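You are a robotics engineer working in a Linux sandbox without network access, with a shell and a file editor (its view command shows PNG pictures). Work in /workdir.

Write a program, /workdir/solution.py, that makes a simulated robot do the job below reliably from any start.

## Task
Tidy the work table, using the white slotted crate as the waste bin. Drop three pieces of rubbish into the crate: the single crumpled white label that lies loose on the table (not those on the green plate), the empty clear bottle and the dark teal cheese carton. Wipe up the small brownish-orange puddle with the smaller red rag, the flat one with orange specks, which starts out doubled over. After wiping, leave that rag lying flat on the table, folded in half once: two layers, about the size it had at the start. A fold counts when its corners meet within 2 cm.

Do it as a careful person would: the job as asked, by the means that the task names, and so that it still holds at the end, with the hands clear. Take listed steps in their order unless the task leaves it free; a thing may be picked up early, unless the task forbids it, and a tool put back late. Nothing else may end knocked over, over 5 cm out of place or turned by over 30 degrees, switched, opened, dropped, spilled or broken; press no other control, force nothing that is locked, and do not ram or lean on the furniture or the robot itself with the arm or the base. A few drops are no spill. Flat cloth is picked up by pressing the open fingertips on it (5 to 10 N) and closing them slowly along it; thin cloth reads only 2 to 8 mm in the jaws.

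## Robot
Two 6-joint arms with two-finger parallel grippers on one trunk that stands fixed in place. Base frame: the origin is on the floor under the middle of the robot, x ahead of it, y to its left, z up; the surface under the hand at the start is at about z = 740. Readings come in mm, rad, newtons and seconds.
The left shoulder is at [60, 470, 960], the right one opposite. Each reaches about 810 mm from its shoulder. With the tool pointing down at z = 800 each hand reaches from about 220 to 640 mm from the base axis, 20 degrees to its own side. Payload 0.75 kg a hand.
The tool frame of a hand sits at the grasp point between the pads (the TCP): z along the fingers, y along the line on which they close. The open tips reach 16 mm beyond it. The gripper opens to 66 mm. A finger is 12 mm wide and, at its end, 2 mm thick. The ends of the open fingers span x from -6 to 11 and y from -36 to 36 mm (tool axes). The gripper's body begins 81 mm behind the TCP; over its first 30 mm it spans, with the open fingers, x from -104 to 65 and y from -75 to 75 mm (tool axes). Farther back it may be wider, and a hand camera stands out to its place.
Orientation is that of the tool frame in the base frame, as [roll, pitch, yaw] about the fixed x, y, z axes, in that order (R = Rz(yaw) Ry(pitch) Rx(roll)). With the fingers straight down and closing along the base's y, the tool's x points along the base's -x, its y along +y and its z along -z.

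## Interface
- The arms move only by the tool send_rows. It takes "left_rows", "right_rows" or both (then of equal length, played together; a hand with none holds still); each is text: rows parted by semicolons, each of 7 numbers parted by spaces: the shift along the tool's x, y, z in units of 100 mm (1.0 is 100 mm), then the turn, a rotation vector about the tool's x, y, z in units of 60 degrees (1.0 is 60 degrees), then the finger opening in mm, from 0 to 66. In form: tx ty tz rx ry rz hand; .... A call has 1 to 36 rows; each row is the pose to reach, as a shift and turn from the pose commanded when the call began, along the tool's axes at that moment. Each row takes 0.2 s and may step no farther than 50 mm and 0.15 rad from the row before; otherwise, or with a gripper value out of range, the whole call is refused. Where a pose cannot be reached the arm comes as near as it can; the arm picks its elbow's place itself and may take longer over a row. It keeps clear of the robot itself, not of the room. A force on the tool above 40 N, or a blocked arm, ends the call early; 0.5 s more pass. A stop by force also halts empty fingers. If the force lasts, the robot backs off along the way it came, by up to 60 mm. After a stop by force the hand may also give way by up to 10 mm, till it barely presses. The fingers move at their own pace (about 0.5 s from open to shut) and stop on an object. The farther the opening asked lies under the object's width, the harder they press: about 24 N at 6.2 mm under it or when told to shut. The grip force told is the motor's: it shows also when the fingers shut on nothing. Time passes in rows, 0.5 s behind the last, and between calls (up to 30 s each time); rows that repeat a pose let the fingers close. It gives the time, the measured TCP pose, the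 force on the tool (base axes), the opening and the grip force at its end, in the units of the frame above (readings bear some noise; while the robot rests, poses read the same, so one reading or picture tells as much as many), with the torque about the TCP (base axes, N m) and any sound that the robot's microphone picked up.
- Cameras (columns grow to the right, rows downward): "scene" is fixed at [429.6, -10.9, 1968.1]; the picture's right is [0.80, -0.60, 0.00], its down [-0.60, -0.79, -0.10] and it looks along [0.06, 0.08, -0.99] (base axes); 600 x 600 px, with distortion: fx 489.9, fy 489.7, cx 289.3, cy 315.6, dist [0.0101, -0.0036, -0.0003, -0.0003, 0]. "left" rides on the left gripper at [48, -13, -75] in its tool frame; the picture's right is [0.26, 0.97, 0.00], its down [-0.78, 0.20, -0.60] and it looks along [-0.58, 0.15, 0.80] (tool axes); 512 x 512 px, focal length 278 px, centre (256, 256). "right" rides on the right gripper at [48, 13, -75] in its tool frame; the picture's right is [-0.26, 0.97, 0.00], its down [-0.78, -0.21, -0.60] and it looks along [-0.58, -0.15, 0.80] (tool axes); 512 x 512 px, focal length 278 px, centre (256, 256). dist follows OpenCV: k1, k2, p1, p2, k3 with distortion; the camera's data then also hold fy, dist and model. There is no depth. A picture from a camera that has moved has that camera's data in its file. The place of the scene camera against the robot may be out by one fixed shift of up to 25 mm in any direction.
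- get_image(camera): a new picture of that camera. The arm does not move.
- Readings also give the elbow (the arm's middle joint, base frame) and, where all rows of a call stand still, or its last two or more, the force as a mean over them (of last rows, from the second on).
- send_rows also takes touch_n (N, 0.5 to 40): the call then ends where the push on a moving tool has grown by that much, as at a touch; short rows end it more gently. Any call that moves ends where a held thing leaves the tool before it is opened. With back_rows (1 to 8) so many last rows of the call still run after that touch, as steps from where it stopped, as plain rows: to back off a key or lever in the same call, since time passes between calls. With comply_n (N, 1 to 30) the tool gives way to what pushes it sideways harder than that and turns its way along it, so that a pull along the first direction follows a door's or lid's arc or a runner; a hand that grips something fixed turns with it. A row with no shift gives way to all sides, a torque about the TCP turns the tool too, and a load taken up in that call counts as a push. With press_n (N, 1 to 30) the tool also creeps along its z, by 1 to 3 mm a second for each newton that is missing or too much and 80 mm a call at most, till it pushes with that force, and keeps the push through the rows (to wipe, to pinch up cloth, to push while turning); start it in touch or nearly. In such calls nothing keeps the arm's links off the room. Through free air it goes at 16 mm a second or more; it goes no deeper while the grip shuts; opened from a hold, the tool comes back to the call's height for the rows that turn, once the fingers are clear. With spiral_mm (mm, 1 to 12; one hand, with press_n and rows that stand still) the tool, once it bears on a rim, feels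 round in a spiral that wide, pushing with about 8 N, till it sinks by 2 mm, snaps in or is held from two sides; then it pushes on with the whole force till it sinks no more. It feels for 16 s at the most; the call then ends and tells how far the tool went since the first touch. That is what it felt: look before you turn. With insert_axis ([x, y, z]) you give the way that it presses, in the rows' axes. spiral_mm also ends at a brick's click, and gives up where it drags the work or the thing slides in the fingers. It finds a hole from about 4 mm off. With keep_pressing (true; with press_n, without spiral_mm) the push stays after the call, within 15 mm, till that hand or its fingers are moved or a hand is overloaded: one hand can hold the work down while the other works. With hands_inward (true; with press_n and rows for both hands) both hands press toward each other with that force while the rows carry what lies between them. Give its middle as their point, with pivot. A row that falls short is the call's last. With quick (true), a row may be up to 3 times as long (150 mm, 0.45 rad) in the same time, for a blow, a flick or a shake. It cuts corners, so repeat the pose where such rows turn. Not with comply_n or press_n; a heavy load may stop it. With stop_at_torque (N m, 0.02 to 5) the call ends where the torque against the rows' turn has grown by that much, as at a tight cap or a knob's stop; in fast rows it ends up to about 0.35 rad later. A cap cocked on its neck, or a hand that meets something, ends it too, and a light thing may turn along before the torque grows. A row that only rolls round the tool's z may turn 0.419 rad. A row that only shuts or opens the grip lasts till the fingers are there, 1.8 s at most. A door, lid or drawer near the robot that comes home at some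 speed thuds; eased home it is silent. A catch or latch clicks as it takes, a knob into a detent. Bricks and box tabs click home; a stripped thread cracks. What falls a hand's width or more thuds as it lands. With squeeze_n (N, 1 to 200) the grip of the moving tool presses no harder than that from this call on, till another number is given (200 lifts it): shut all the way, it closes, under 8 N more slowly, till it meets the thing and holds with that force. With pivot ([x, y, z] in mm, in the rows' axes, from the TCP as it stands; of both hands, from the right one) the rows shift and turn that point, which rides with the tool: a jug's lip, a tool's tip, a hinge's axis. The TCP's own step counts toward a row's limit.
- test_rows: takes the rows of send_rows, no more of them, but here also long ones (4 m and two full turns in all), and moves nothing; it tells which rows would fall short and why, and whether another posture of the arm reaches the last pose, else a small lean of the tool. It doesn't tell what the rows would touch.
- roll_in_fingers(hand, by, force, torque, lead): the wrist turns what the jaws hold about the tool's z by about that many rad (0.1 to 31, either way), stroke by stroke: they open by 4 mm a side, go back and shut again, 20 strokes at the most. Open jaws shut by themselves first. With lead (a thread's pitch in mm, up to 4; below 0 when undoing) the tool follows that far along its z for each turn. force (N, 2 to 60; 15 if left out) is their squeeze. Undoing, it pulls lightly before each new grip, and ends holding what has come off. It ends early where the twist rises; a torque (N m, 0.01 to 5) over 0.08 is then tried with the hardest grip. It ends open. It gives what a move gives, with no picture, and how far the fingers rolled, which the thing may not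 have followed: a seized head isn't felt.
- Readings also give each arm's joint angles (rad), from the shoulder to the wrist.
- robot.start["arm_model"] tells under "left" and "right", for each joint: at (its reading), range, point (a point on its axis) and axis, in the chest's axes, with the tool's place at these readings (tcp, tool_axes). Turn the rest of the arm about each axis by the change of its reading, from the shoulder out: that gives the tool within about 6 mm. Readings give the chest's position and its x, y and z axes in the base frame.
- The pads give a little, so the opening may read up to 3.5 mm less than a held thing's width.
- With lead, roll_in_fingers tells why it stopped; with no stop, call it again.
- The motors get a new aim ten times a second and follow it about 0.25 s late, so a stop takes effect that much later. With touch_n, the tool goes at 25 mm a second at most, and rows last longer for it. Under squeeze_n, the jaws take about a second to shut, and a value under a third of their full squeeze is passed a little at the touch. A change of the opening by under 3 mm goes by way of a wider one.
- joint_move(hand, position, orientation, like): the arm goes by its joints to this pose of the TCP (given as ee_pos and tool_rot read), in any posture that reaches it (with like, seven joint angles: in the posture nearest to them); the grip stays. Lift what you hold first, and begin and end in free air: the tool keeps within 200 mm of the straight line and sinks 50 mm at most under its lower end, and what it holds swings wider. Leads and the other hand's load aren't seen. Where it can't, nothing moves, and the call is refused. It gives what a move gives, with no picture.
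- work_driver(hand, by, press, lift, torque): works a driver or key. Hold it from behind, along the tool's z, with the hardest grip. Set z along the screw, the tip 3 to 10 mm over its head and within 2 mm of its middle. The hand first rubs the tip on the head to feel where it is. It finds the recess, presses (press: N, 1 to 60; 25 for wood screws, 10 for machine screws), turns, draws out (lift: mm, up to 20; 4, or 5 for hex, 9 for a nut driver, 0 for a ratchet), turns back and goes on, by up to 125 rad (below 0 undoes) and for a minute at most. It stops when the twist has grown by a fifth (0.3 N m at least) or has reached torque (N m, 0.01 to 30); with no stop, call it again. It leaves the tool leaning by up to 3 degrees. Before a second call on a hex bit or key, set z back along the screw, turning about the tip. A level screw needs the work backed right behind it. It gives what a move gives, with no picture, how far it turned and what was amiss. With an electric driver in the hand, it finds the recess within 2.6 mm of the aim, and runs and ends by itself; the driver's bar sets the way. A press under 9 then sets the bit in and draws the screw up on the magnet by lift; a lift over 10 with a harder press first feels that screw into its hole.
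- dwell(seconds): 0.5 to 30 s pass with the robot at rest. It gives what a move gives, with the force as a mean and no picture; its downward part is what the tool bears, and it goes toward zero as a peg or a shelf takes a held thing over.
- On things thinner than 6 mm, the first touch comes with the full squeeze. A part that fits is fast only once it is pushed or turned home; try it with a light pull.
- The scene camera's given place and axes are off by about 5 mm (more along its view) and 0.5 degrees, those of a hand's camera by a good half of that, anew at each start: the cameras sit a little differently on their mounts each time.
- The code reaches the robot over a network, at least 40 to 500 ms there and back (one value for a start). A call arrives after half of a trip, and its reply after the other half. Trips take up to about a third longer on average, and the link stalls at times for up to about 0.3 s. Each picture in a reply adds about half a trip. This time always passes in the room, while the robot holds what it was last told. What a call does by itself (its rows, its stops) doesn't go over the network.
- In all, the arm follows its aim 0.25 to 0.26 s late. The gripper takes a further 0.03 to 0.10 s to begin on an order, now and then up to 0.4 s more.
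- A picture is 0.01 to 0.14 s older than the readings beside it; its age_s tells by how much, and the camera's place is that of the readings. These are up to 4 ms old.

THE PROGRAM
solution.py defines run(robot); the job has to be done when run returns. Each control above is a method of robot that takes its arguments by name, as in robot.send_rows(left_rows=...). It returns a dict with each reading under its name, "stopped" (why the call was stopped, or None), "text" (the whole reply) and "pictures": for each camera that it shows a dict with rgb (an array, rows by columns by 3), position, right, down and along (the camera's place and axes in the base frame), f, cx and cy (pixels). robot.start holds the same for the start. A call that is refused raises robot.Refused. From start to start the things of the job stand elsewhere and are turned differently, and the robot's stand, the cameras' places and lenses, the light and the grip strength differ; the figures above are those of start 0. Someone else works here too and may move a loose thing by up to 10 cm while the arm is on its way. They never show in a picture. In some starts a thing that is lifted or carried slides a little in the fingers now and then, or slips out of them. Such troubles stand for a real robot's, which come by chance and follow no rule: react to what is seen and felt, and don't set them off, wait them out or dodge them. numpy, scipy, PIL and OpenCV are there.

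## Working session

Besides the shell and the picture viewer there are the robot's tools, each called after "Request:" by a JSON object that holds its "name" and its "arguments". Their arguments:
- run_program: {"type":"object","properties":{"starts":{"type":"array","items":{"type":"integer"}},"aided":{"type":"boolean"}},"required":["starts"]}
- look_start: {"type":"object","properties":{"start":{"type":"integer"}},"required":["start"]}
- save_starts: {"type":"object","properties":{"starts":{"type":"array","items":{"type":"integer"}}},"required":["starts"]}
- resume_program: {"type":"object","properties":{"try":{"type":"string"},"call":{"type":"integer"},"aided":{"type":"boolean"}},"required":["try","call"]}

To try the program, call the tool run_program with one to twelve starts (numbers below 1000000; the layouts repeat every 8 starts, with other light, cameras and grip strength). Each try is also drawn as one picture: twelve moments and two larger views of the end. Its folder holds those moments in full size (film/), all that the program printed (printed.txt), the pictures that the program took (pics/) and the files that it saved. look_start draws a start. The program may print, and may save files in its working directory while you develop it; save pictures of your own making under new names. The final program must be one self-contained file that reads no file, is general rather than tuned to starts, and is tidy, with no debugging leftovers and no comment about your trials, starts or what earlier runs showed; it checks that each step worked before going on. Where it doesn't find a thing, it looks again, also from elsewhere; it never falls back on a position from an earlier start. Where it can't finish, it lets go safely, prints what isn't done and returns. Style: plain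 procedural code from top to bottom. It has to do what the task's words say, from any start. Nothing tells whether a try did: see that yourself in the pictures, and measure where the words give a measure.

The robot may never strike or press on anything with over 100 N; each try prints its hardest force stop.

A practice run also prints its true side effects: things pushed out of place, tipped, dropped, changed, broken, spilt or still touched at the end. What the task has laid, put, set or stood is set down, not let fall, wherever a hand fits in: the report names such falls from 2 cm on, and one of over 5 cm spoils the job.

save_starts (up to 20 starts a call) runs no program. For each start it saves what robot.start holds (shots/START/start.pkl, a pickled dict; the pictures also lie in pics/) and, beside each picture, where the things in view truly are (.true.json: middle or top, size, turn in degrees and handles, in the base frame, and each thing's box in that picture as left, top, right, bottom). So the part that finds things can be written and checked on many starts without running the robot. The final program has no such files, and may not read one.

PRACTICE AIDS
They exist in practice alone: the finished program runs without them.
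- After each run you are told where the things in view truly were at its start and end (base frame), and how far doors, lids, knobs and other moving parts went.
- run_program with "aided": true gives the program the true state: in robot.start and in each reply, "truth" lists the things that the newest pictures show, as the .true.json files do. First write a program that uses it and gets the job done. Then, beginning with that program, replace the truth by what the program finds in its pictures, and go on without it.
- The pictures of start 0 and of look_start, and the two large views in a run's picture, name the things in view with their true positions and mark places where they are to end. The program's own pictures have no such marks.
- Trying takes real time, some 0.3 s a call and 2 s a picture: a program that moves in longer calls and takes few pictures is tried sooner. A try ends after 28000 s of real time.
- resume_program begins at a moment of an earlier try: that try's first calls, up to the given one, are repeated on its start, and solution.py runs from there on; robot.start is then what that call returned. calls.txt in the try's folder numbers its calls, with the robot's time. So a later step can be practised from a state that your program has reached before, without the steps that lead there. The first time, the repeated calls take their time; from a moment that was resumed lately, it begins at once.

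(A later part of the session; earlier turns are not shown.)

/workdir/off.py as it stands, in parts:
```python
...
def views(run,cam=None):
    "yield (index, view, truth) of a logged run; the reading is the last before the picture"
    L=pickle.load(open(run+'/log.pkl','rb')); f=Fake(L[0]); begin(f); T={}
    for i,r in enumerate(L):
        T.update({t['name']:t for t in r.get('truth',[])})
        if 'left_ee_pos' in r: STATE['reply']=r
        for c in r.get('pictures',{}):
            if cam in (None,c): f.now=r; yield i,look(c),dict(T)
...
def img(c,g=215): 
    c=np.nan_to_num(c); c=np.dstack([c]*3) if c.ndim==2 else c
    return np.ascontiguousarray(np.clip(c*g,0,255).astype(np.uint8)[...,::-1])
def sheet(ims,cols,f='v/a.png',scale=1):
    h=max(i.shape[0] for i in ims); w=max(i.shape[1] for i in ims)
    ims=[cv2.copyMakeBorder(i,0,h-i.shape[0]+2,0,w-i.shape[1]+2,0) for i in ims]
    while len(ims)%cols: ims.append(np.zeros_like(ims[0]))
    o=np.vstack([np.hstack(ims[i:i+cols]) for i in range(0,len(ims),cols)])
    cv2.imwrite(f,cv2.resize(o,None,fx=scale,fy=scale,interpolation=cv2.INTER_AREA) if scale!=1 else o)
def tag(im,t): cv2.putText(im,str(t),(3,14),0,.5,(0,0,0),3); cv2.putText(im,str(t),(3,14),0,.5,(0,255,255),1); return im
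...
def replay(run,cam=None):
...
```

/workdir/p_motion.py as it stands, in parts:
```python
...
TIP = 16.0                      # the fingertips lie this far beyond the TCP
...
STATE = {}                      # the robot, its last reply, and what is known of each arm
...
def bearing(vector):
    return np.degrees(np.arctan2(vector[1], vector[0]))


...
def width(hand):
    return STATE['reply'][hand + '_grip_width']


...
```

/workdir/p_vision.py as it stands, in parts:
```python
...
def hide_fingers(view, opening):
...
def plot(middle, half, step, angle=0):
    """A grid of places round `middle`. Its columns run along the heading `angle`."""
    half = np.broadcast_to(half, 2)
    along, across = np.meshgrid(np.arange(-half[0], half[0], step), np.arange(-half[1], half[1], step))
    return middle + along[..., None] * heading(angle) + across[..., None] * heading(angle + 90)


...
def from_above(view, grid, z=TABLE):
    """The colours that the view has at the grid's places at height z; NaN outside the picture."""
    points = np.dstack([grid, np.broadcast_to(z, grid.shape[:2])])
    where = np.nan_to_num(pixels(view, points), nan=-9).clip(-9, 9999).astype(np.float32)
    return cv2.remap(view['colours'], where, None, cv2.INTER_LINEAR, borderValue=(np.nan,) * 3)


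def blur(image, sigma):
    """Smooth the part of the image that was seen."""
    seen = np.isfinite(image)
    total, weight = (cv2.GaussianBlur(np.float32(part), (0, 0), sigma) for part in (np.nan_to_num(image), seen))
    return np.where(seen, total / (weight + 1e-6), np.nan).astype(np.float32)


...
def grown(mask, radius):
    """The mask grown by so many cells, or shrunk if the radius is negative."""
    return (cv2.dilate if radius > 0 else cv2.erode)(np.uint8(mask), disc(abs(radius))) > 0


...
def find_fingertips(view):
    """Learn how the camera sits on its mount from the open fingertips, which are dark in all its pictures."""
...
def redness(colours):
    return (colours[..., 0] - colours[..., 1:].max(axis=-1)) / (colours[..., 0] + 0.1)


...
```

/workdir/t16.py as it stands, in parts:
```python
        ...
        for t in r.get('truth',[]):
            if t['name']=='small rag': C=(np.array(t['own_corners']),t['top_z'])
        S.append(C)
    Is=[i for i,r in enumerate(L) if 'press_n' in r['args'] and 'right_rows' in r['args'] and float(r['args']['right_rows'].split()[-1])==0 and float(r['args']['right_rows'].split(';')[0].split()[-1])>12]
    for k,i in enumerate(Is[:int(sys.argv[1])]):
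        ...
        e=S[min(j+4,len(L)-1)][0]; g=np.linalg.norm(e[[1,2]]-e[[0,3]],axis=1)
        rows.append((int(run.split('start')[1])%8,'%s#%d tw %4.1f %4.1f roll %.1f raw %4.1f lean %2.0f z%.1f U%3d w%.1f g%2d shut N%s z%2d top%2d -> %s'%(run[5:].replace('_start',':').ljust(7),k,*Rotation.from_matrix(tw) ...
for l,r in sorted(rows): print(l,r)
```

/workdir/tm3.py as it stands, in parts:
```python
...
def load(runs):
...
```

View /workdir/v/b.png

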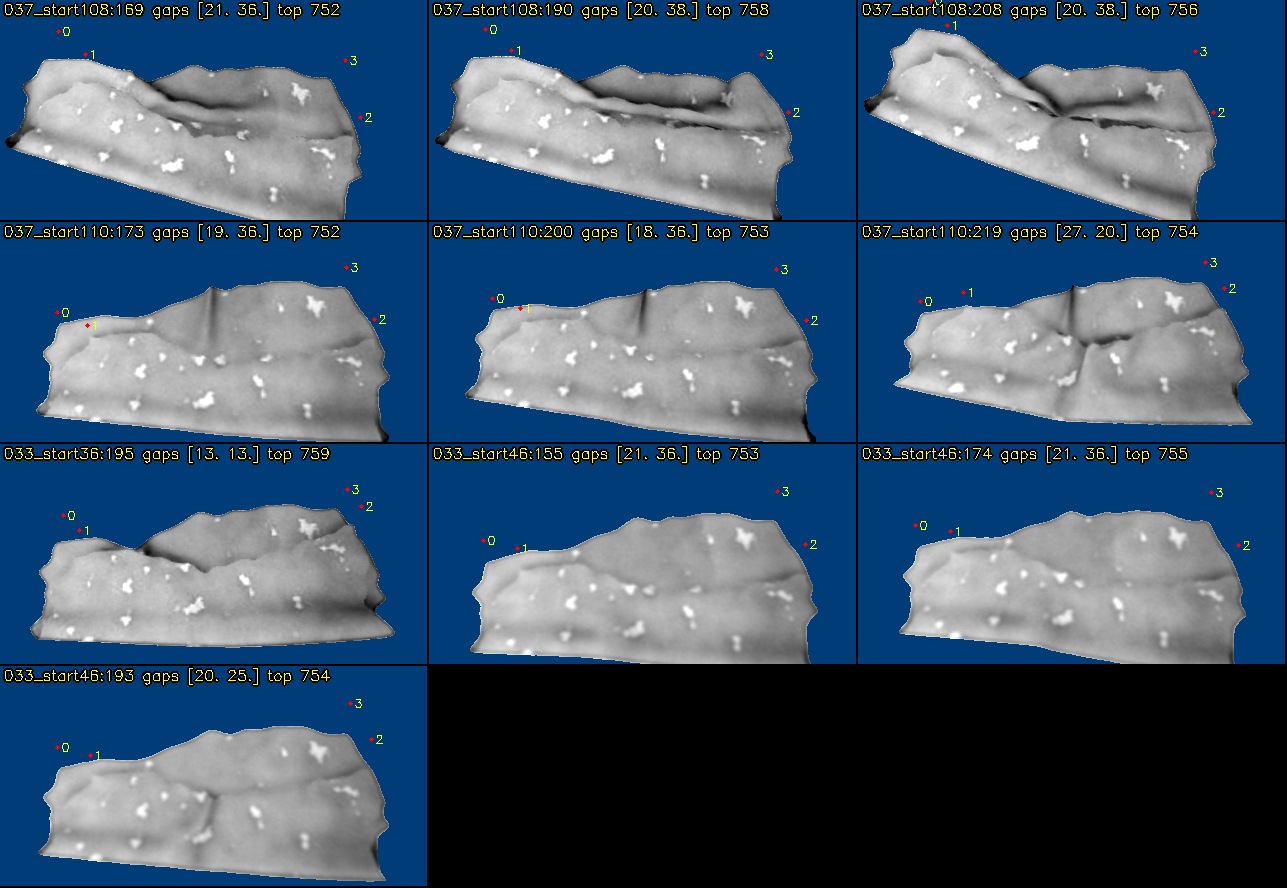

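View /workdir/v/a.png

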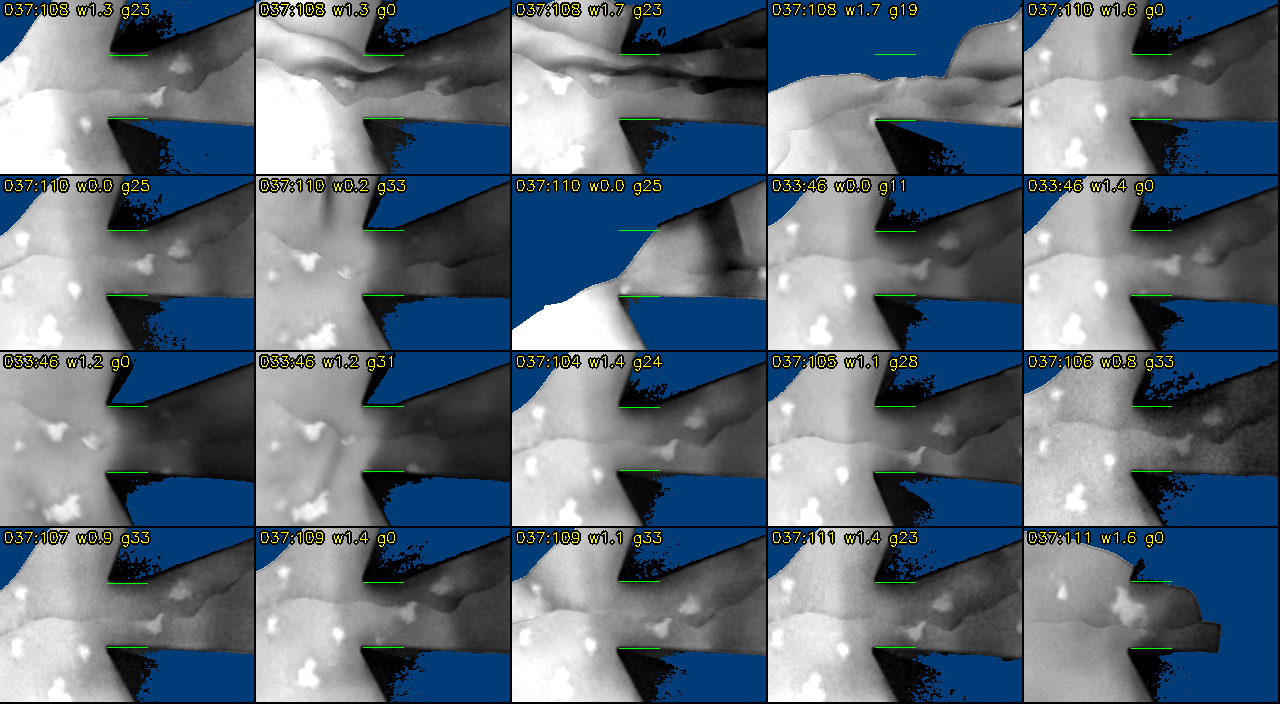

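```bash
cd /workdir && cat > t17.py <<'EOF'
# usage: t17.py run... -> place of the fingers on the flap at each early pinch, by registering the close-up's specks to a reference
from off import *
import os,warnings; warnings.simplefilter('ignore')
CACHE=pickle.load(open('t17.pkl','rb')) if os.path.exists('t17.pkl') else {}
def closeups(run):
    if run in CACHE: return CACHE[run]
    L=pickle.load(open(run+'/log.pkl','rb')); out=[]; S=[]; C=None
    for r in L:
        for t in r.get('truth',[]):
            if t['name']=='small rag': C=(np.array(t['own_corners']),t['top_z'])
        S.append(C)
    Is=[i for i,r in enumerate(L) if 'press_n' in r['args'] and 'right_rows' in r['args'] and float(r['args']['right_rows'].split()[-1])==0 and float(r['args']['right_rows'].split(';')[0].split()[-1])>12][:4]
    M=None
    for i,v,T in replay(run,'right'):
        if M is None and STATE['right']['mount'].any(): find_fingertips(v); M=STATE['right']['mount'].copy()
        if i+1 not in Is: continue
        STATE['right']['mount']=M; I=i+1; w=width('right')
        A=STATE['right']['twist']@v['tool']; tips=v['tcp']+TIP*A[:,2]; sg=(1 if A[1,1]<0 else -1); d=A[:,1]*sg
        g=plot(tips[:2],(60,45),.5,bearing(d)+90); W=dict(v,colours=v['whole'].copy()); hide_fingers(W,w); Cc=from_above(W,g,744)
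        j=I
        while j+1<len(L) and float(L[j+1]['args'].get('right_rows','1').split()[-1])==0: j+=1
        e=S[min(j+4,len(L)-1)][0]
        out.append(dict(run=run,k=len(out),C=np.float16(Cc),open=w,w=L[I]['right_grip_width'],g=L[I]['right_grip_force'],roll=np.degrees(np.arcsin(d[2])),force=L[I]['args']['press_n'],gaps=np.linalg.norm(e[[1,2]]-e[[0,3]],axis=1),before=np.linalg.norm(S[I-1][0][[1,2]]-S[I-1][0][[0,3]],axis=1)))
    CACHE[run]=out; return out
def feat(C):
    C=np.float32(C); ok=grown(redness(C)>.2,-3)|False; ok=grown(grown(ok,6),-6)&np.isfinite(C[...,0])
    s=C[...,1]/(C[...,0]+.02); s=np.where(ok,s,np.nan); s=np.nan_to_num(blur(s,1.5)-blur(s,9)).clip(-.02,.1); return np.float32(s),np.float32(ok)
ref=closeups('runs/037_start104')[0]; R,_=feat(ref['C'])
rows=[]
for run in sys.argv[1:]:
    try: cs=closeups(run)
    except Exception as e: continue
    for c in cs:
        F,ok=feat(c['C']); best=(0,)
        h,w=F.shape; m=ok.copy(); m[:80]=0   # flap side only
        P=cv2.copyMakeBorder(R,40,40,70,70,0)
        for a in np.arange(-24,25,1.5):
            Mx=cv2.getRotationMatrix2D((w/2,h/2),a,1); f=cv2.warpAffine(F,Mx,(w,h)); mm=cv2.warpAffine(m,Mx,(w,h))
            fit=np.nan_to_num(cv2.matchTemplate(P,f*mm,cv2.TM_CCORR))/np.sqrt(((f*mm)**2).sum()*(R**2).sum())
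            _,s,_,p=cv2.minMaxLoc(fit)
            if s>best[0]: best=(s,a,(p[0]-70)/2,(p[1]-40)/2)
        if len(best)<4: continue
        out='DBL' if c['w']>=1.7 and c['g']>4 else 'miss' if c['g']<4 or c['w']<.15 else 'one'
        rows.append((best[3]+c['open']/2-10,'%-8s#%d L%d s%.2f ang%5.1f du%5.1f open%2.0f F%d roll%4.1f w%.1f g%2d %-4s %s>%s'%(run[5:].replace('_start',':'),c['k'],int(run.split('start')[1])%8,best[0],best[1],best[2],c['open'],c['force'],c['roll'],c['w'],c['g'],out,np.int32(c['before']),np.int32(c['gaps'])),best[0],c))
pickle.dump(CACHE,open('t17.pkl','wb'))
for dn,r,s,c in sorted(rows,key=lambda r:r[0]):
    if s>.42 and c['before'][1]>27: print('inset %4.1f'%(9.5+dn),r)
EOF
python3 t17.py runs/021* runs/022* runs/023* runs/024* runs/026* runs/030* runs/033* runs/037* 2>&1 | cut -c1-130
```

```text
inset  2.7 030:33  #1 L1 s0.50 ang  0.0 du  3.0 open19 F3 roll 3.8 w0.0 g24 miss [21 35]>[20 39]
inset  3.7 030:37  #1 L5 s0.62 ang  4.5 du  3.0 open19 F3 roll 3.9 w0.0 g26 miss [21 35]>[19 34]
inset  3.8 030:38  #1 L6 s0.52 ang -1.5 du  2.5 open20 F3 roll 3.7 w0.0 g23 miss [22 36]>[22 40]
inset  4.6 030:39  #1 L7 s0.59 ang  4.5 du  2.0 open20 F3 roll 4.0 w0.0 g26 miss [21 36]>[20 39]
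inset  4.9 030:33  #0 L1 s0.77 ang  0.0 du  2.0 open20 F3 roll 5.0 w0.0 g22 miss [21 34]>[21 35]
inset  4.9 030:43  #1 L3 s0.60 ang  4.5 du  2.0 open20 F3 roll 3.9 w1.6 g 0 miss [22 37]>[21 39]
inset  5.1 030:39  #0 L7 s0.75 ang  3.0 du  2.0 open20 F3 roll 4.9 w0.0 g26 miss [22 33]>[21 35]
inset  5.1 030:43  #0 L3 s0.73 ang  4.5 du  3.0 open19 F3 roll 4.9 w0.0 g20 miss [22 33]>[23 37]
inset  5.2 030:38  #0 L6 s0.78 ang -3.0 du  1.5 open19 F3 roll 4.7 w1.5 g 0 miss [22 33]>[22 35]
inset  5.2 030:34  #1 L2 s0.58 ang  6.0 du  1.0 open20 F3 roll 4.0 w1.3 g 0 miss [19 28]>[18 26]
inset  5.4 030:36  #0 L4 s0.75 ang  1.5 du  3.0 open20 F3 roll 6.3 w0.0 g25 miss [23 33]>[22 38]
inset  5.8 030:40  #0 L0 s0.82 ang  4.5 du  0.0 open20 F3 roll 4.8 w0.6 g20 one  [22 33]>[12 14]
inset  5.8 030:37  #0 L5 s0.76 ang  4.5 du  1.0 open20 F3 roll 4.9 w0.0 g25 miss [22 33]>[21 35]
inset  5.9 030:34  #0 L2 s0.65 ang  7.5 du  2.5 open20 F3 roll 5.2 w1.8 g 0 miss [22 31]>[20 29]
inset  7.8 037:111 #0 L7 s0.82 ang  4.5 du  2.0 open20 F3 roll 3.2 w1.4 g23 one  [22 33]>[15 11]
inset  7.8 026:31  #0 L7 s0.81 ang  6.0 du  5.0 open20 F3 roll 5.1 w1.1 g32 one  [22 33]>[12  9]
inset  7.9 026:35  #0 L3 s0.83 ang -1.5 du  1.0 open20 F3 roll 4.7 w1.2 g31 one  [22 32]>[12 10]
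inset  7.9 037:105 #0 L1 s0.73 ang  4.5 du  2.5 open20 F3 roll 3.3 w1.1 g28 one  [22 32]>[12  7]
inset  8.3 021:3   #0 L3 s0.75 ang  1.5 du  2.5 open21 F3 roll 1.3 w1.4 g21 one  [21 34]>[11  5]
inset  8.6 037:108 #0 L4 s0.77 ang -1.5 du  0.0 open19 F3 roll 4.7 w1.3 g23 one  [23 33]>[21 36]
inset  8.6 033:47  #0 L7 s0.80 ang  6.0 du  2.0 open19 F3 roll 3.5 w1.2 g33 one  [22 33]>[15 11]
inset  8.8 033:33  #1 L1 s0.47 ang 10.5 du -1.5 open20 F3 roll 2.1 w0.5 g28 one  [31 27]>[14  4]
inset  9.0 037:104 #0 L0 s0.86 ang  0.0 du  0.0 open19 F3 roll 3.2 w1.4 g24 one  [22 33]>[11  8]
inset  9.1 033:36  #0 L4 s0.80 ang -1.5 du  2.0 open20 F3 roll 4.5 w1.2 g32 one  [22 33]>[13 13]
inset  9.1 037:107 #0 L3 s0.72 ang -3.0 du  1.0 open19 F3 roll 3.2 w0.9 g33 one  [22 33]>[14  9]
inset  9.2 030:36  #1 L4 s0.62 ang  0.0 du -0.5 open20 F3 roll 5.2 w1.2 g32 one  [22 39]>[11 10]
inset  9.3 033:37  #0 L5 s0.78 ang  3.0 du  2.0 open20 F3 roll 3.3 w1.1 g33 one  [22 33]>[13  9]
inset  9.3 023:21  #0 L5 s0.61 ang -1.5 du -3.0 open21 F4 roll-0.0 w1.5 g22 one  [21 32]>[13  4]
inset  9.3 024:21  #1 L5 s0.70 ang  3.0 du  1.5 open20 F3 roll 2.9 w1.4 g20 one  [21 34]>[11  6]
inset  9.3 033:33  #0 L1 s0.82 ang  6.0 du  2.0 open20 F3 roll 3.4 w1.9 g 0 miss [22 33]>[30 28]
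inset  9.4 024:24  #0 L0 s0.69 ang  1.5 du  0.0 open20 F3 roll 4.9 w1.1 g28 one  [22 33]>[14  5]
inset  9.5 037:109 #1 L5 s0.73 ang  3.0 du  1.0 open20 F3 roll 2.0 w1.1 g33 one  [20 34]>[13  8]
inset  9.9 024:20  #0 L4 s0.55 ang  6.0 du  5.5 open20 F3 roll 6.2 w1.2 g33 one  [21 39]>[13 14]
inset 10.1 033:48  #0 L0 s0.69 ang -3.0 du  0.5 open20 F3 roll 3.3 w1.4 g25 one  [23 33]>[12  5]
inset 10.1 033:46  #0 L6 s0.74 ang  3.0 du  0.5 open19 F3 roll 3.2 w0.0 g11 miss [22 33]>[21 36]
inset 10.8 023:20  #0 L4 s0.68 ang -3.0 du  3.0 open21 F4 roll 1.3 w1.2 g33 one  [22 33]>[16  8]
inset 11.0 033:34  #0 L2 s0.67 ang -6.0 du -0.5 open20 F3 roll 3.3 w1.8 g 0 miss [22 33]>[20 32]
inset 11.1 023:24  #1 L0 s0.43 ang -3.0 du -1.5 open21 F4 roll 2.7 w1.8 g31 DBL  [27 35]>[21 38]
inset 11.1 026:33  #0 L1 s0.72 ang  6.0 du  2.5 open19 F3 roll 4.8 w1.4 g 0 miss [22 33]>[21 37]
inset 11.3 024:21  #0 L5 s0.63 ang -1.5 du -2.5 open20 F3 roll 4.9 w1.4 g 0 miss [21 33]>[20 34]
inset 11.7 024:18  #0 L2 s0.62 ang -1.5 du -1.0 open19 F3 roll 5.0 w1.4 g23 one  [21 33]>[15 16]
inset 11.8 037:106 #0 L2 s0.73 ang  6.0 du -1.0 open20 F3 roll 3.1 w0.8 g33 one  [22 33]>[12 10]
inset 11.8 033:43  #1 L3 s0.53 ang -3.0 du  5.0 open20 F3 roll 2.2 w1.3 g26 one  [19 33]>[8 8]
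inset 11.9 023:24  #2 L0 s0.57 ang -1.5 du -2.5 open21 F4 roll 5.4 w1.8 g31 DBL  [20 36]>[20 38]
inset 12.2 026:33  #1 L1 s0.60 ang  4.5 du  3.5 open19 F3 roll 2.9 w0.0 g14 miss [22 36]>[21 34]
inset 12.2 026:33  #2 L1 s0.60 ang  3.0 du  3.5 open19 F3 roll 0.8 w1.7 g33 DBL  [20 34]>[18 37]
inset 12.2 037:110 #1 L6 s0.64 ang -3.0 du  3.5 open19 F3 roll 1.9 w0.0 g25 miss [20 34]>[18 35]
inset 12.3 033:46  #1 L6 s0.59 ang -1.5 du  2.5 open20 F3 roll 2.0 w1.4 g 0 miss [21 37]>[21 35]
inset 12.7 037:110 #0 L6 s0.69 ang -3.0 du  2.5 open19 F3 roll 3.1 w1.6 g 0 miss [21 32]>[19 35]
inset 12.9 023:24  #0 L0 s0.62 ang -3.0 du -0.5 open21 F4 roll 0.3 w1.8 g32 DBL  [22 33]>[21 36]
inset 13.2 037:109 #0 L5 s0.68 ang  1.5 du  1.0 open19 F3 roll 3.3 w1.4 g 0 miss [21 33]>[20 34]
inset 13.4 033:43  #0 L3 s0.63 ang -3.0 du  2.0 open20 F3 roll 3.3 w1.4 g 0 miss [21 33]>[20 34]
inset 13.4 023:18  #1 L2 s0.43 ang -3.0 du -7.5 open21 F4 roll 2.8 w2.2 g24 DBL  [20 34]>[21 37]
inset 13.9 023:18  #3 L2 s0.48 ang -6.0 du -2.0 open21 F4 roll 8.2 w2.5 g19 DBL  [20 37]>[20 39]
inset 14.0 026:34  #1 L2 s0.60 ang  0.0 du  3.5 open20 F3 roll 2.8 w1.8 g30 DBL  [19 34]>[20 33]
inset 14.2 023:18  #0 L2 s0.59 ang -3.0 du -7.0 open20 F4 roll 0.2 w2.2 g23 DBL  [22 33]>[21 33]
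inset 14.8 026:34  #0 L2 s0.63 ang -1.5 du  3.0 open20 F3 roll 4.7 w0.0 g26 miss [21 33]>[19 34]
inset 14.9 023:18  #2 L2 s0.44 ang -7.5 du -1.5 open21 F4 roll 5.4 w2.2 g24 DBL  [19 36]>[20 37]
```

```bash
cd /workdir && cat > t18.py <<'EOF'
# edge trace in close-ups vs speck registration
import sys,subprocess,re
txt=subprocess.run('python3 t17.py '+' '.join(sys.argv[1:]),shell=True,capture_output=True,text=True).stdout
REG={(m[2],int(m[3])):(float(m[1]),m[4]) for m in re.finditer(r'inset +([\d.]+) (\S+) *#(\d).* (one|miss|DBL) ',txt)}
from off import *
import warnings; warnings.simplefilter('ignore')
CACHE=pickle.load(open('t17.pkl','rb'))
def trace(colours,thin_s=1.2,wide_s=5):
    cloth = grown(redness(colours) > 0.2, -4)
    speck = grown(redness(blur(colours, 1)) < blur(np.where(cloth,redness(colours),np.nan),12) - 0.04, 2)
    weight = np.float32(cloth & ~speck)
    light = weight * np.log(np.nan_to_num(colours[..., 0]) + 0.02)
    wide, thin = (cv2.GaussianBlur(light, (0, 0), 3, sigmaY=sigma)/ (cv2.GaussianBlur(weight, (0, 0), 3, sigmaY=sigma) + 1e-3) for sigma in (wide_s, thin_s))
    score = np.clip((wide - thin) * weight, -0.01, 0.02)
    steps = np.zeros(score.shape, int); total = score[:, 0]
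    for column in range(1, score.shape[1]):
        options = np.stack([np.r_[-9, total[:-1]] - 0.003, total, np.r_[total[1:], -9] - 0.003])
        steps[:, column], total = options.argmax(axis=0) - 1, options.max(axis=0) + score[:, column]
    row, edge = int(total.argmax()), []
    for column in range(score.shape[1] - 1, -1, -1):
        edge.append(row); row += steps[row, column]
    return np.array(edge[::-1]),score
ims=[]; E=[]
for run in sys.argv[1:]:
    for c in CACHE.get(run,[]):
        key=(run[5:].replace('_start',':'),c['k'])
        if key not in REG: continue
        C=np.float32(c['C'])[90-26:90+26,120-60:120+40]
        e,sc=trace(C); ins=c['open']/2+(26-np.median(e[60-12:60+12]))/2
        E.append((ins,REG[key][0],REG[key][1],key))
        R=C[...,0]; im=cv2.resize(img(np.dstack([(R/blur(R,8)-.8)/.4]*3),255),None,fx=2,fy=2)
        for x in range(0,100,3): im[e[x]*2,x*2]=(0,0,255)
        ims.append(tag(im,'%s %.1f %.1f'%(key[0][1:],ins,REG[key][0])))
sheet(ims[:64],8)
d=np.array([e[0]-e[1] for e in E]); print(np.median(d),np.percentile(abs(d-np.median(d)),[50,80,95]))
print(' '.join('%.1f%s'%(e[0],e[2][0]) for e in sorted(E)))
EOF
python3 t18.py runs/021* runs/022* runs/023* runs/024* runs/026* runs/030* runs/033* runs/037*
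```

```text
6.0 [2.5 5.3 8.7]
4.6D 8.9D 9.4D 10.7D 11.9D 14.3m 14.6o 14.6m 14.8o 14.8o 14.9o 15.0o 15.1o 15.1m 15.2m 15.3o 15.4o 15.6o 15.6o 15.6m 15.7m 15.7m 15.7m 15.7o 15.7D 15.7m 15.7m 15.7m 15.8m 15.8o 15.8m 15.8m 15.8o 15.8m 15.8o 15.8o 15.8m 15.8m 15.8o 15.9m 16.0o 16.0m 16.0D 16.1m 16.2o 16.2D 16.4o 16.4m 16.4o 16.4o 16.4m 16.4m 16.6m 16.8o 16.9o 16.9m 16.9D 17.1o
```

View /workdir/v/a.png

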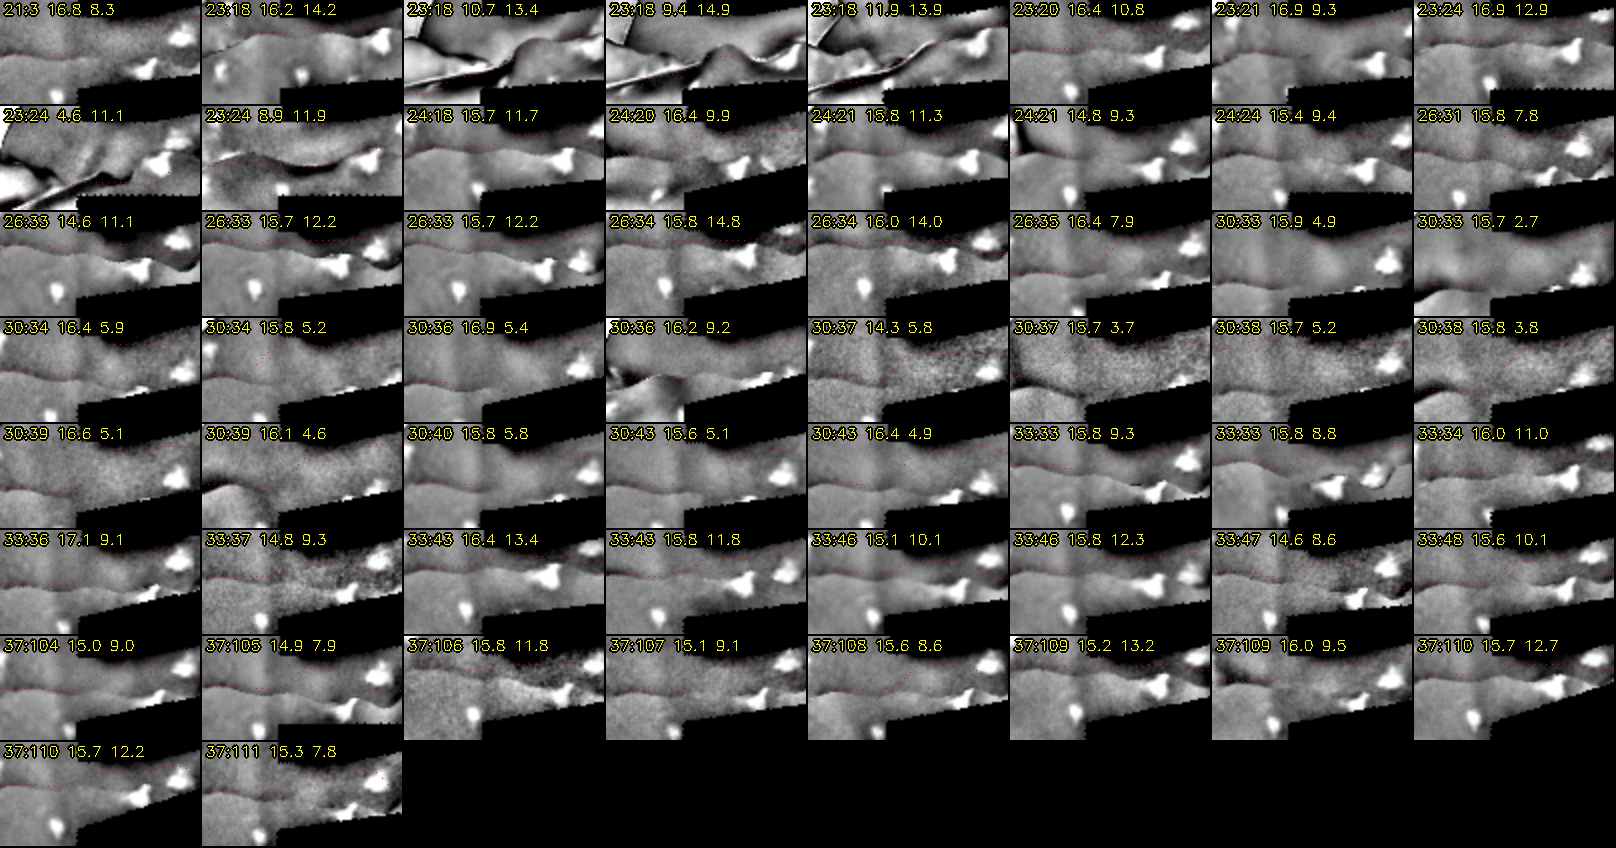

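```bash
cd /workdir && cat > t18.py <<'EOF'
# edge trace in close-ups vs speck registration
import sys,subprocess,re,os
if not os.path.exists('t17.txt'): open('t17.txt','w').write(subprocess.run('python3 t17.py '+' '.join(sys.argv[1:]),shell=True,capture_output=True,text=True).stdout)
REG={(m[2],int(m[3])):(float(m[1]),m[4]) for m in re.finditer(r'inset +([\d.]+) (\S+) *#(\d).* (one|miss|DBL) ',open('t17.txt').read())}
from off import *
import warnings; warnings.simplefilter('ignore')
CACHE=pickle.load(open('t17.pkl','rb'))
def trace(colours,s=1.2,d=3,sx=3,top=.02,pen=.003):
    cloth = grown(redness(colours) > 0.2, -2)
    speck = grown(redness(blur(colours, 1)) < blur(np.where(cloth,redness(colours),np.nan),12) - 0.04, 1)
    weight = np.float32(cloth & ~speck)
    light = weight * np.log(np.nan_to_num(colours[..., 0]) + 0.02)
    W=cv2.GaussianBlur(weight, (0, 0), sx, sigmaY=s)
    light = np.where(W>.5,cv2.GaussianBlur(light, (0, 0), sx, sigmaY=s)/ (W + 1e-3),np.nan)
    score = np.clip(np.nan_to_num((np.roll(light,d,0)+np.roll(light,-d,0))/2-light), -0.01, top); score[:d]=score[-d:]=0
    steps = np.zeros(score.shape, int); total = score[:, 0]
    for column in range(1, score.shape[1]):
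        options = np.stack([np.r_[-9, total[:-1]] - pen, total, np.r_[total[1:], -9] - pen])
        steps[:, column], total = options.argmax(axis=0) - 1, options.max(axis=0) + score[:, column]
    row, edge = int(total.argmax()), []
    for column in range(score.shape[1] - 1, -1, -1):
        edge.append(row); row += steps[row, column]
    return np.array(edge[::-1]),score
for kw in (dict(s=1.2,d=3,pen=.006),dict(s=1,d=2,pen=.003),dict(s=1.5,d=4,pen=.006),dict(s=1.2,d=3)):
  ims=[]; E=[]
  for run in sys.argv[1:]:
    for c in CACHE.get(run,[]):
        key=(run[5:].replace('_start',':'),c['k'])
        if key not in REG or (REG[key][1]=='DBL' and c['k']): continue
        C=np.float32(c['C'])[90-26:90+26,120-70:120+24]
        e,sc=trace(C,**kw); ins=c['open']/2+(26-np.mean(e[70-20:70+4]))/2
        E.append((ins,REG[key][0],REG[key][1],key))
        R=C[...,0]; im=cv2.resize(img(np.dstack([(R/blur(R,8)-.85)/.3]*3),255),None,fx=2,fy=2)
        for x in range(0,94,4): cv2.circle(im,(x*2,int(e[x])*2),1,(0,0,255),-1)
        ims.append(tag(im,'%s %.1f %.1f'%(key[0][1:],ins,REG[key][0])))
  sheet(ims[:64],8)
  d=np.array([e[0]-e[1] for e in E]); print(kw,np.median(d),np.percentile(abs(d-np.median(d)),[50,80,95]))
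  print(' '.join('%.1f%s'%(e[0],e[2][0]) for e in sorted(E)))
EOF
python3 t18.py runs/021* runs/022* runs/023* runs/024* runs/026* runs/030* runs/033* runs/037*
```

```text
{'s': 1.2, 'd': 3, 'pen': 0.006} 0.7500000000000009 [0.4 0.8 1.6]
4.9m 5.2m 5.3m 5.4m 5.4m 5.4m 5.8m 6.2m 6.4o 6.9m 7.1m 7.3m 7.7m 7.9o 8.4o 8.6o 8.6o 8.9o 8.9m 9.2o 9.2o 9.2o 9.2o 9.3o 9.4o 9.5o 9.6o 9.8o 10.1m 10.1o 10.2o 10.4o 10.5o 10.5o 11.0m 11.3m 11.6o 11.9m 12.1m 12.3o 12.3m 12.5o 12.6m 13.0o 13.1m 13.3m 13.4D 14.1m 14.2m 15.1m 15.4D
{'s': 1, 'd': 2, 'pen': 0.003} 0.5 [0.4 0.9 2.4]
4.6m 5.0m 5.3m 5.4m 5.4m 5.5m 5.9m 6.0o 6.7m 6.9m 7.2m 7.3m 7.6m 7.7o 8.1m 8.3o 8.4o 8.5o 8.5o 9.0o 9.1o 9.1o 9.1o 9.2o 9.2o 9.2o 9.5o 9.5o 9.8m 9.9o 10.0o 10.0o 10.2o 10.9m 11.1m 11.4o 11.8m 11.9m 12.1m 12.2o 12.2m 12.3o 12.5o 12.7o 12.9m 13.1m 13.3D 13.7m 14.0m 15.0m 15.2D
{'s': 1.5, 'd': 4, 'pen': 0.006} 0.8875000000000002 [0.3 0.7 1.9]
5.1m 5.2m 5.5m 5.7m 5.8m 5.8m 5.9m 6.0m 6.6m 6.7o 6.9m 7.1m 7.3m 7.5o 8.3o 8.3o 8.5m 8.6o 9.0o 9.2o 9.4o 9.4o 9.4o 9.6o 9.6o 9.7o 9.8o 9.9o 10.2m 10.4o 10.4o 10.6o 10.7o 10.9o 11.3m 11.5m 11.8o 12.1m 12.1m 12.4m 12.5o 12.7m 12.7o 13.2o 13.3m 13.4D 13.5m 14.2m 14.3m 14.9m 15.8D
{'s': 1.2, 'd': 3} 0.716666666666665 [0.4 0.8 1.7]
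4.9m 5.2m 5.4m 5.4m 5.4m 5.8m 6.2m 6.4o 7.1m 7.1m 7.1m 7.3m 7.5m 8.2o 8.4o 8.5o 8.6o 8.9o 8.9m 9.2o 9.2o 9.2o 9.2o 9.3o 9.3o 9.5o 9.5o 9.8o 10.1o 10.2m 10.2o 10.4o 10.5o 10.5o 11.0m 11.3m 11.6o 11.9m 12.0m 12.3o 12.3m 12.5o 12.6m 13.0o 13.1m 13.3m 13.4D 14.1m 14.2m 15.1m 15.4D
```

View /workdir/v/a.png

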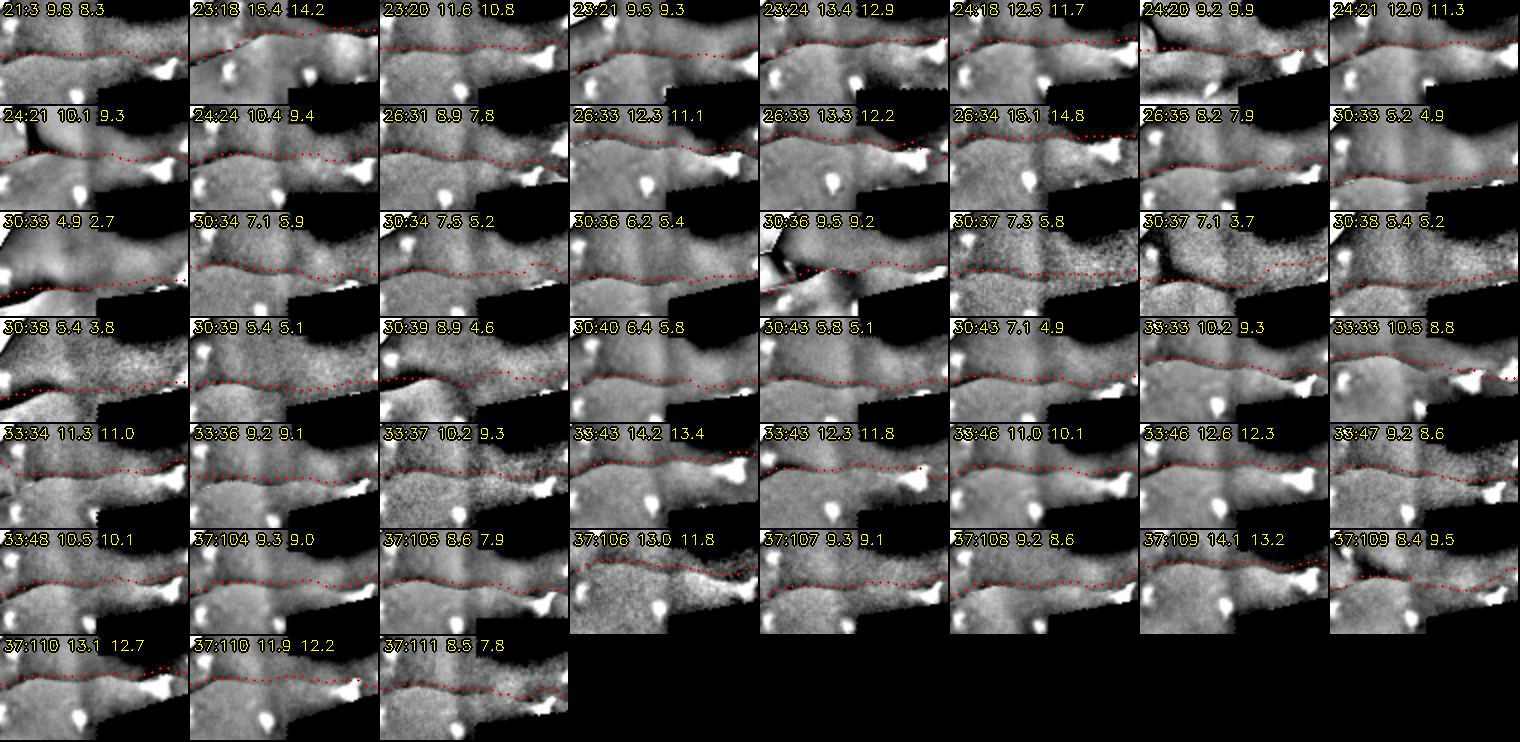

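```bash
cd /workdir && cat > t19.py <<'EOF'
# hover and pressed positions of the right hand's landings
import pickle,sys,numpy as np
np.set_printoptions(suppress=True,precision=1,linewidth=200)
for run in sys.argv[1:]:
    L=pickle.load(open(run+'/log.pkl','rb'))
    isp=lambda r:'press_n' in r['args'] and 'right_rows' in r['args'] and r['args']['press_n']==3 and float(r['args']['right_rows'].split()[-1])==20
    for i,r in enumerate(L):
        if isp(r) and not isp(L[i-1]):
            j=i
            while isp(L[j+1]): j+=1
            P=lambda k:np.array(L[k]['right_ee_pos']); k=i-1; H=[]
            while 'right_ee_pos' in L[k] and L[k]['call']=='send_rows' and P(k)[2]<790 and len(H)<4: H.insert(0,P(k)); k-=2
            print(run[5:],i,'hover',' '.join(str((h-H[-1])) for h in H[:-1]),H[-1],'press',P(j)-H[-1],'n',j-i+1)
EOF
python3 t19.py runs/037_start10[4-9] runs/037_start11* | cut -c1-150 | head -60; cat tm3.py
```

```text
037_start104 145 hover  [ 313.1 -222.9  774.3] press [  1.7   1.4 -15.2] n 3
037_start105 139 hover  [ 315.7 -171.3  774.4] press [  2.3   1.7 -15.7] n 3
037_start106 152 hover  [ 303.7 -166.5  774.4] press [  2.5   2.3 -14.6] n 3
037_start107 146 hover  [ 311.8 -222.8  775.4] press [  2.7   1.9 -15.7] n 3
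037_start108 152 hover  [297.1 -73.3 772.7] press [  2.1   2.1 -12. ] n 2
037_start108 178 hover  [319.6 -83.9 776. ] press [  2.3   2.4 -15.7] n 3
037_start108 197 hover  [321.1 -89.7 774.8] press [  1.6   1.9 -14.6] n 2
037_start108 215 hover  [ 271.7 -122.5  773.6] press [  2.3   2.6 -13.1] n 3
037_start108 238 hover [ 1.1 -0.7 -0.1] [-3.2  0.9  1.2] [350.  -88.  773.5] press [  2.2   1.9 -12.9] n 2
037_start108 256 hover  [383.3 -95.9 775.3] press [  2.2   1.7 -14.8] n 2
037_start109 142 hover  [ 314.  -223.3  773.8] press [  2.1   1.4 -15. ] n 3
037_start109 150 hover  [ 310.6 -220.5  777.9] press [  2.6   1.8 -19.2] n 3
037_start109 169 hover  [ 313.6 -228.3  774.7] press [  2.2   1.5 -16.1] n 3
037_start110 151 hover [-0.3 -2.1 -1.5] [ 314.8 -176.8  773.8] press [  2.2   2.  -14.3] n 3
037_start110 161 hover [-1.8 -2.3  4.7] [ 312.6 -174.1  774. ] press [  2.1   1.8 -14.7] n 3
037_start110 180 hover  [ 314.2 -182.9  774.6] press [  1.9   2.2 -15.4] n 3
037_start110 188 hover  [ 312.3 -181.   775. ] press [  3.1   1.8 -15.6] n 3
037_start110 207 hover  [ 341.3 -190.8  774.7] press [  2.5   1.5 -15.7] n 3
037_start110 226 hover  [ 288.  -203.9  773.7] press [  3.2   2.6 -14.7] n 3
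037_start110 245 hover  [ 289.7 -210.3  775.4] press [  2.3   2.1 -16.4] n 3
037_start110 253 hover  [ 282.7 -208.9  773.1] press [  2.7   2.2 -14.2] n 3
037_start110 277 hover  [ 396.5 -221.3  775. ] press [  3.2   2.1 -16.3] n 3
037_start111 331 hover  [ 319.1 -227.3  773.2] press [  2.4   1.7 -14.9] n 3
037_start111 359 hover [2.6 1.7 1.5] [ 0.4 -0.8  0.4] [2.5 2.8 2.3] [ 393.5 -276.5  772.7] press [  3.4   1.8 -14.5] n 3
# usage: tm3.py [v] -> error statistics of marks_now on cached rag states, with jitter
from tm import *
import os,multiprocessing as mp
def load(runs):
    D=pickle.load(open('rag_cache3.pkl','rb')) if os.path.exists('rag_cache3.pkl') else {}
    n=len(D)
    for r in runs:
        if r not in D:
            try:
                K=states(r); K=K[:1]+[k for k in K[1:] if k['top']<768][-2:] if len(K)>3 else K
                if '030_start36' in r: K=[states(r)[i] for i in(0,2,4,5)]
                for k in K: k['view']={q:x for q,x in k['view'].items() if q!='whole'}; k['arm']={q:x for q,x in k['arm'].items() if q!='brightest'}
                D[r]=K
            except Exception as e: D[r]=[]
    if len(D)>n: pickle.dump(D,open('rag_cache3.pkl','wb'))
    return D
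def one(run):
    K=D[run]; out=[]; rng=np.random.default_rng(0)
    if len(K)<2: return out
    for rep in range(2):
        again=lambda k:(STATE.update(right=k['arm']),dict(find_rag(k['view'],k['middle']+rng.normal(0,5,2),235)[0],view=k['view']))[1]
        first=again(K[0]); marks=fold_marks(first)
        for k in K[1:]:
            c=k['true']; now=marks_now(first,marks,again(k))
            g=in_rag(first,now['over']-now['under']+first['origin']).ravel(); tg=in_rag(first,(c[[1,2]]-c[[0,3]])[:,:2]+first['origin']).ravel()
            out.append((run[5:],k['i'],g,tg))
    return out
if __name__=='__main__':
    D=load([r for p in('021','022','024','026_start3[145]','03[0-9]','04[0-9]') for r in sorted(glob.glob('runs/'+p+'*')) if os.path.exists(r+'/log.pkl')]); shot(0); cv2.setNumThreads(1)
    R=sum(mp.Pool(2).map(one,list(D),1),[]); E=np.array([g-t for _,_,g,t in R]); L=np.array([np.hypot(g[::2],g[1::2])-np.hypot(t[::2],t[1::2]) for _,_,g,t in R])
    print(len(E),'mean',E.mean(0),'sd',E.std(0),'max',abs(E).max(0),'| length mean',L.mean(0),'sd',L.std(0),'min',L.min(0))
    seen=set()
    for (run,i,g,t),e in zip(R,E):
        if abs(e).max()>float(sys.argv[1] if len(sys.argv)>1 else 6) and (run,i) not in seen: seen.add((run,i)); print(run,i,'err',e.round(),'seen',np.hypot(g[::2],g[1::2]).round(),'true',np.hypot(t[::2],t[1::2]).round())
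```

```bash
cd /workdir && cat ed.py; cat tm.py | head -30; time python3 tm3.py 7 2>&1 | tail -22
```

```text
def sub(f,a,b):
    s=open(f).read(); assert s.count(a)==1,(f,a,s.count(a)); open(f,'w').write(s.replace(a,b))
def between(f,a,b,new):
    s=open(f).read(); i=s.index(a); j=s.index(b,i) if b else len(s); open(f,'w').write(s[:i]+new+s[j:])
# usage: tm.py run... -> test fold_marks / marks_now against the true corners
from off import *
def states(run):
    W=[(i,v,T,dict(STATE['right'])) for i,v,T in replay(run,'right') if v['tcp'][2]>900 and 'small rag' in T]
    c0=np.array(W[0][2]['small rag']['centre']); K=[]
    for i,v,T,arm in W:
        t=T['small rag']; c=np.array(t['own_corners'])
        if length(np.array(t['centre'])-c0)<100: continue
        STATE['right']=arm; r=find_rag(v,np.array(t['centre'][:2]),230)
        if not r: continue
        r=dict(r[0],view=v,i=i,true=c,tc=np.array(t['centre'][:2]),top=t['top_z'],arm=arm)
        if K and abs(c-K[-1]['true']).max()<2.5: K[-1]=r
        else: K.append(r)
    return K
if __name__=='__main__':
  for run in sys.argv[1:]:
    K=states(run); first=K[0]
    for r in K:
        c=r['true']; STATE['right']=r['arm']
        if r is first: marks=now=fold_marks(r)
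        else: now=marks_now(first,marks,r)
        g=in_rag(first,now['over']-now['under']+first['origin']).ravel(); tg=in_rag(first,(c[[1,2]]-c[[0,3]])[:,:2]+first['origin']).ravel()
        print(run[5:],r['i'],'seen',g.round(),np.hypot(g[::2],g[1::2]).round(),'true',tg.round(),np.hypot(tg[::2],tg[1::2]).round())
<string>:276: RuntimeWarning: invalid value encountered in cast
122 mean [-0.1 -1.2 -1.  -0.8] sd [1.9 2.6 5.  4.2] max [ 8.1 15.4 28.7 20.6] | length mean [-0.3 -0.5] sd [2.3 5.4] min [-13.5 -29.6]
030_start36 238 err [-0. -4. -7. -3.] seen [17.  6.] true [19. 14.]
030_start36 257 err [ -8. -15. -11.  -2.] seen [7. 4.] true [21. 14.]
030_start39 260 err [ 0.  0.  2. -7.] seen [18.  4.] true [18.  5.]
037_start108 249 err [ -1.   0. -18.  20.] seen [20. 16.] true [20. 37.]
037_start108 269 err [ -3.  -1. -29.  21.] seen [20.  9.] true [21. 39.]
037_start110 292 err [ -4.  -3. -11.  -0.] seen [17.  2.] true [20. 10.]
real	2m46.733s
user	4m43.459s
sys	0m3.680s
```

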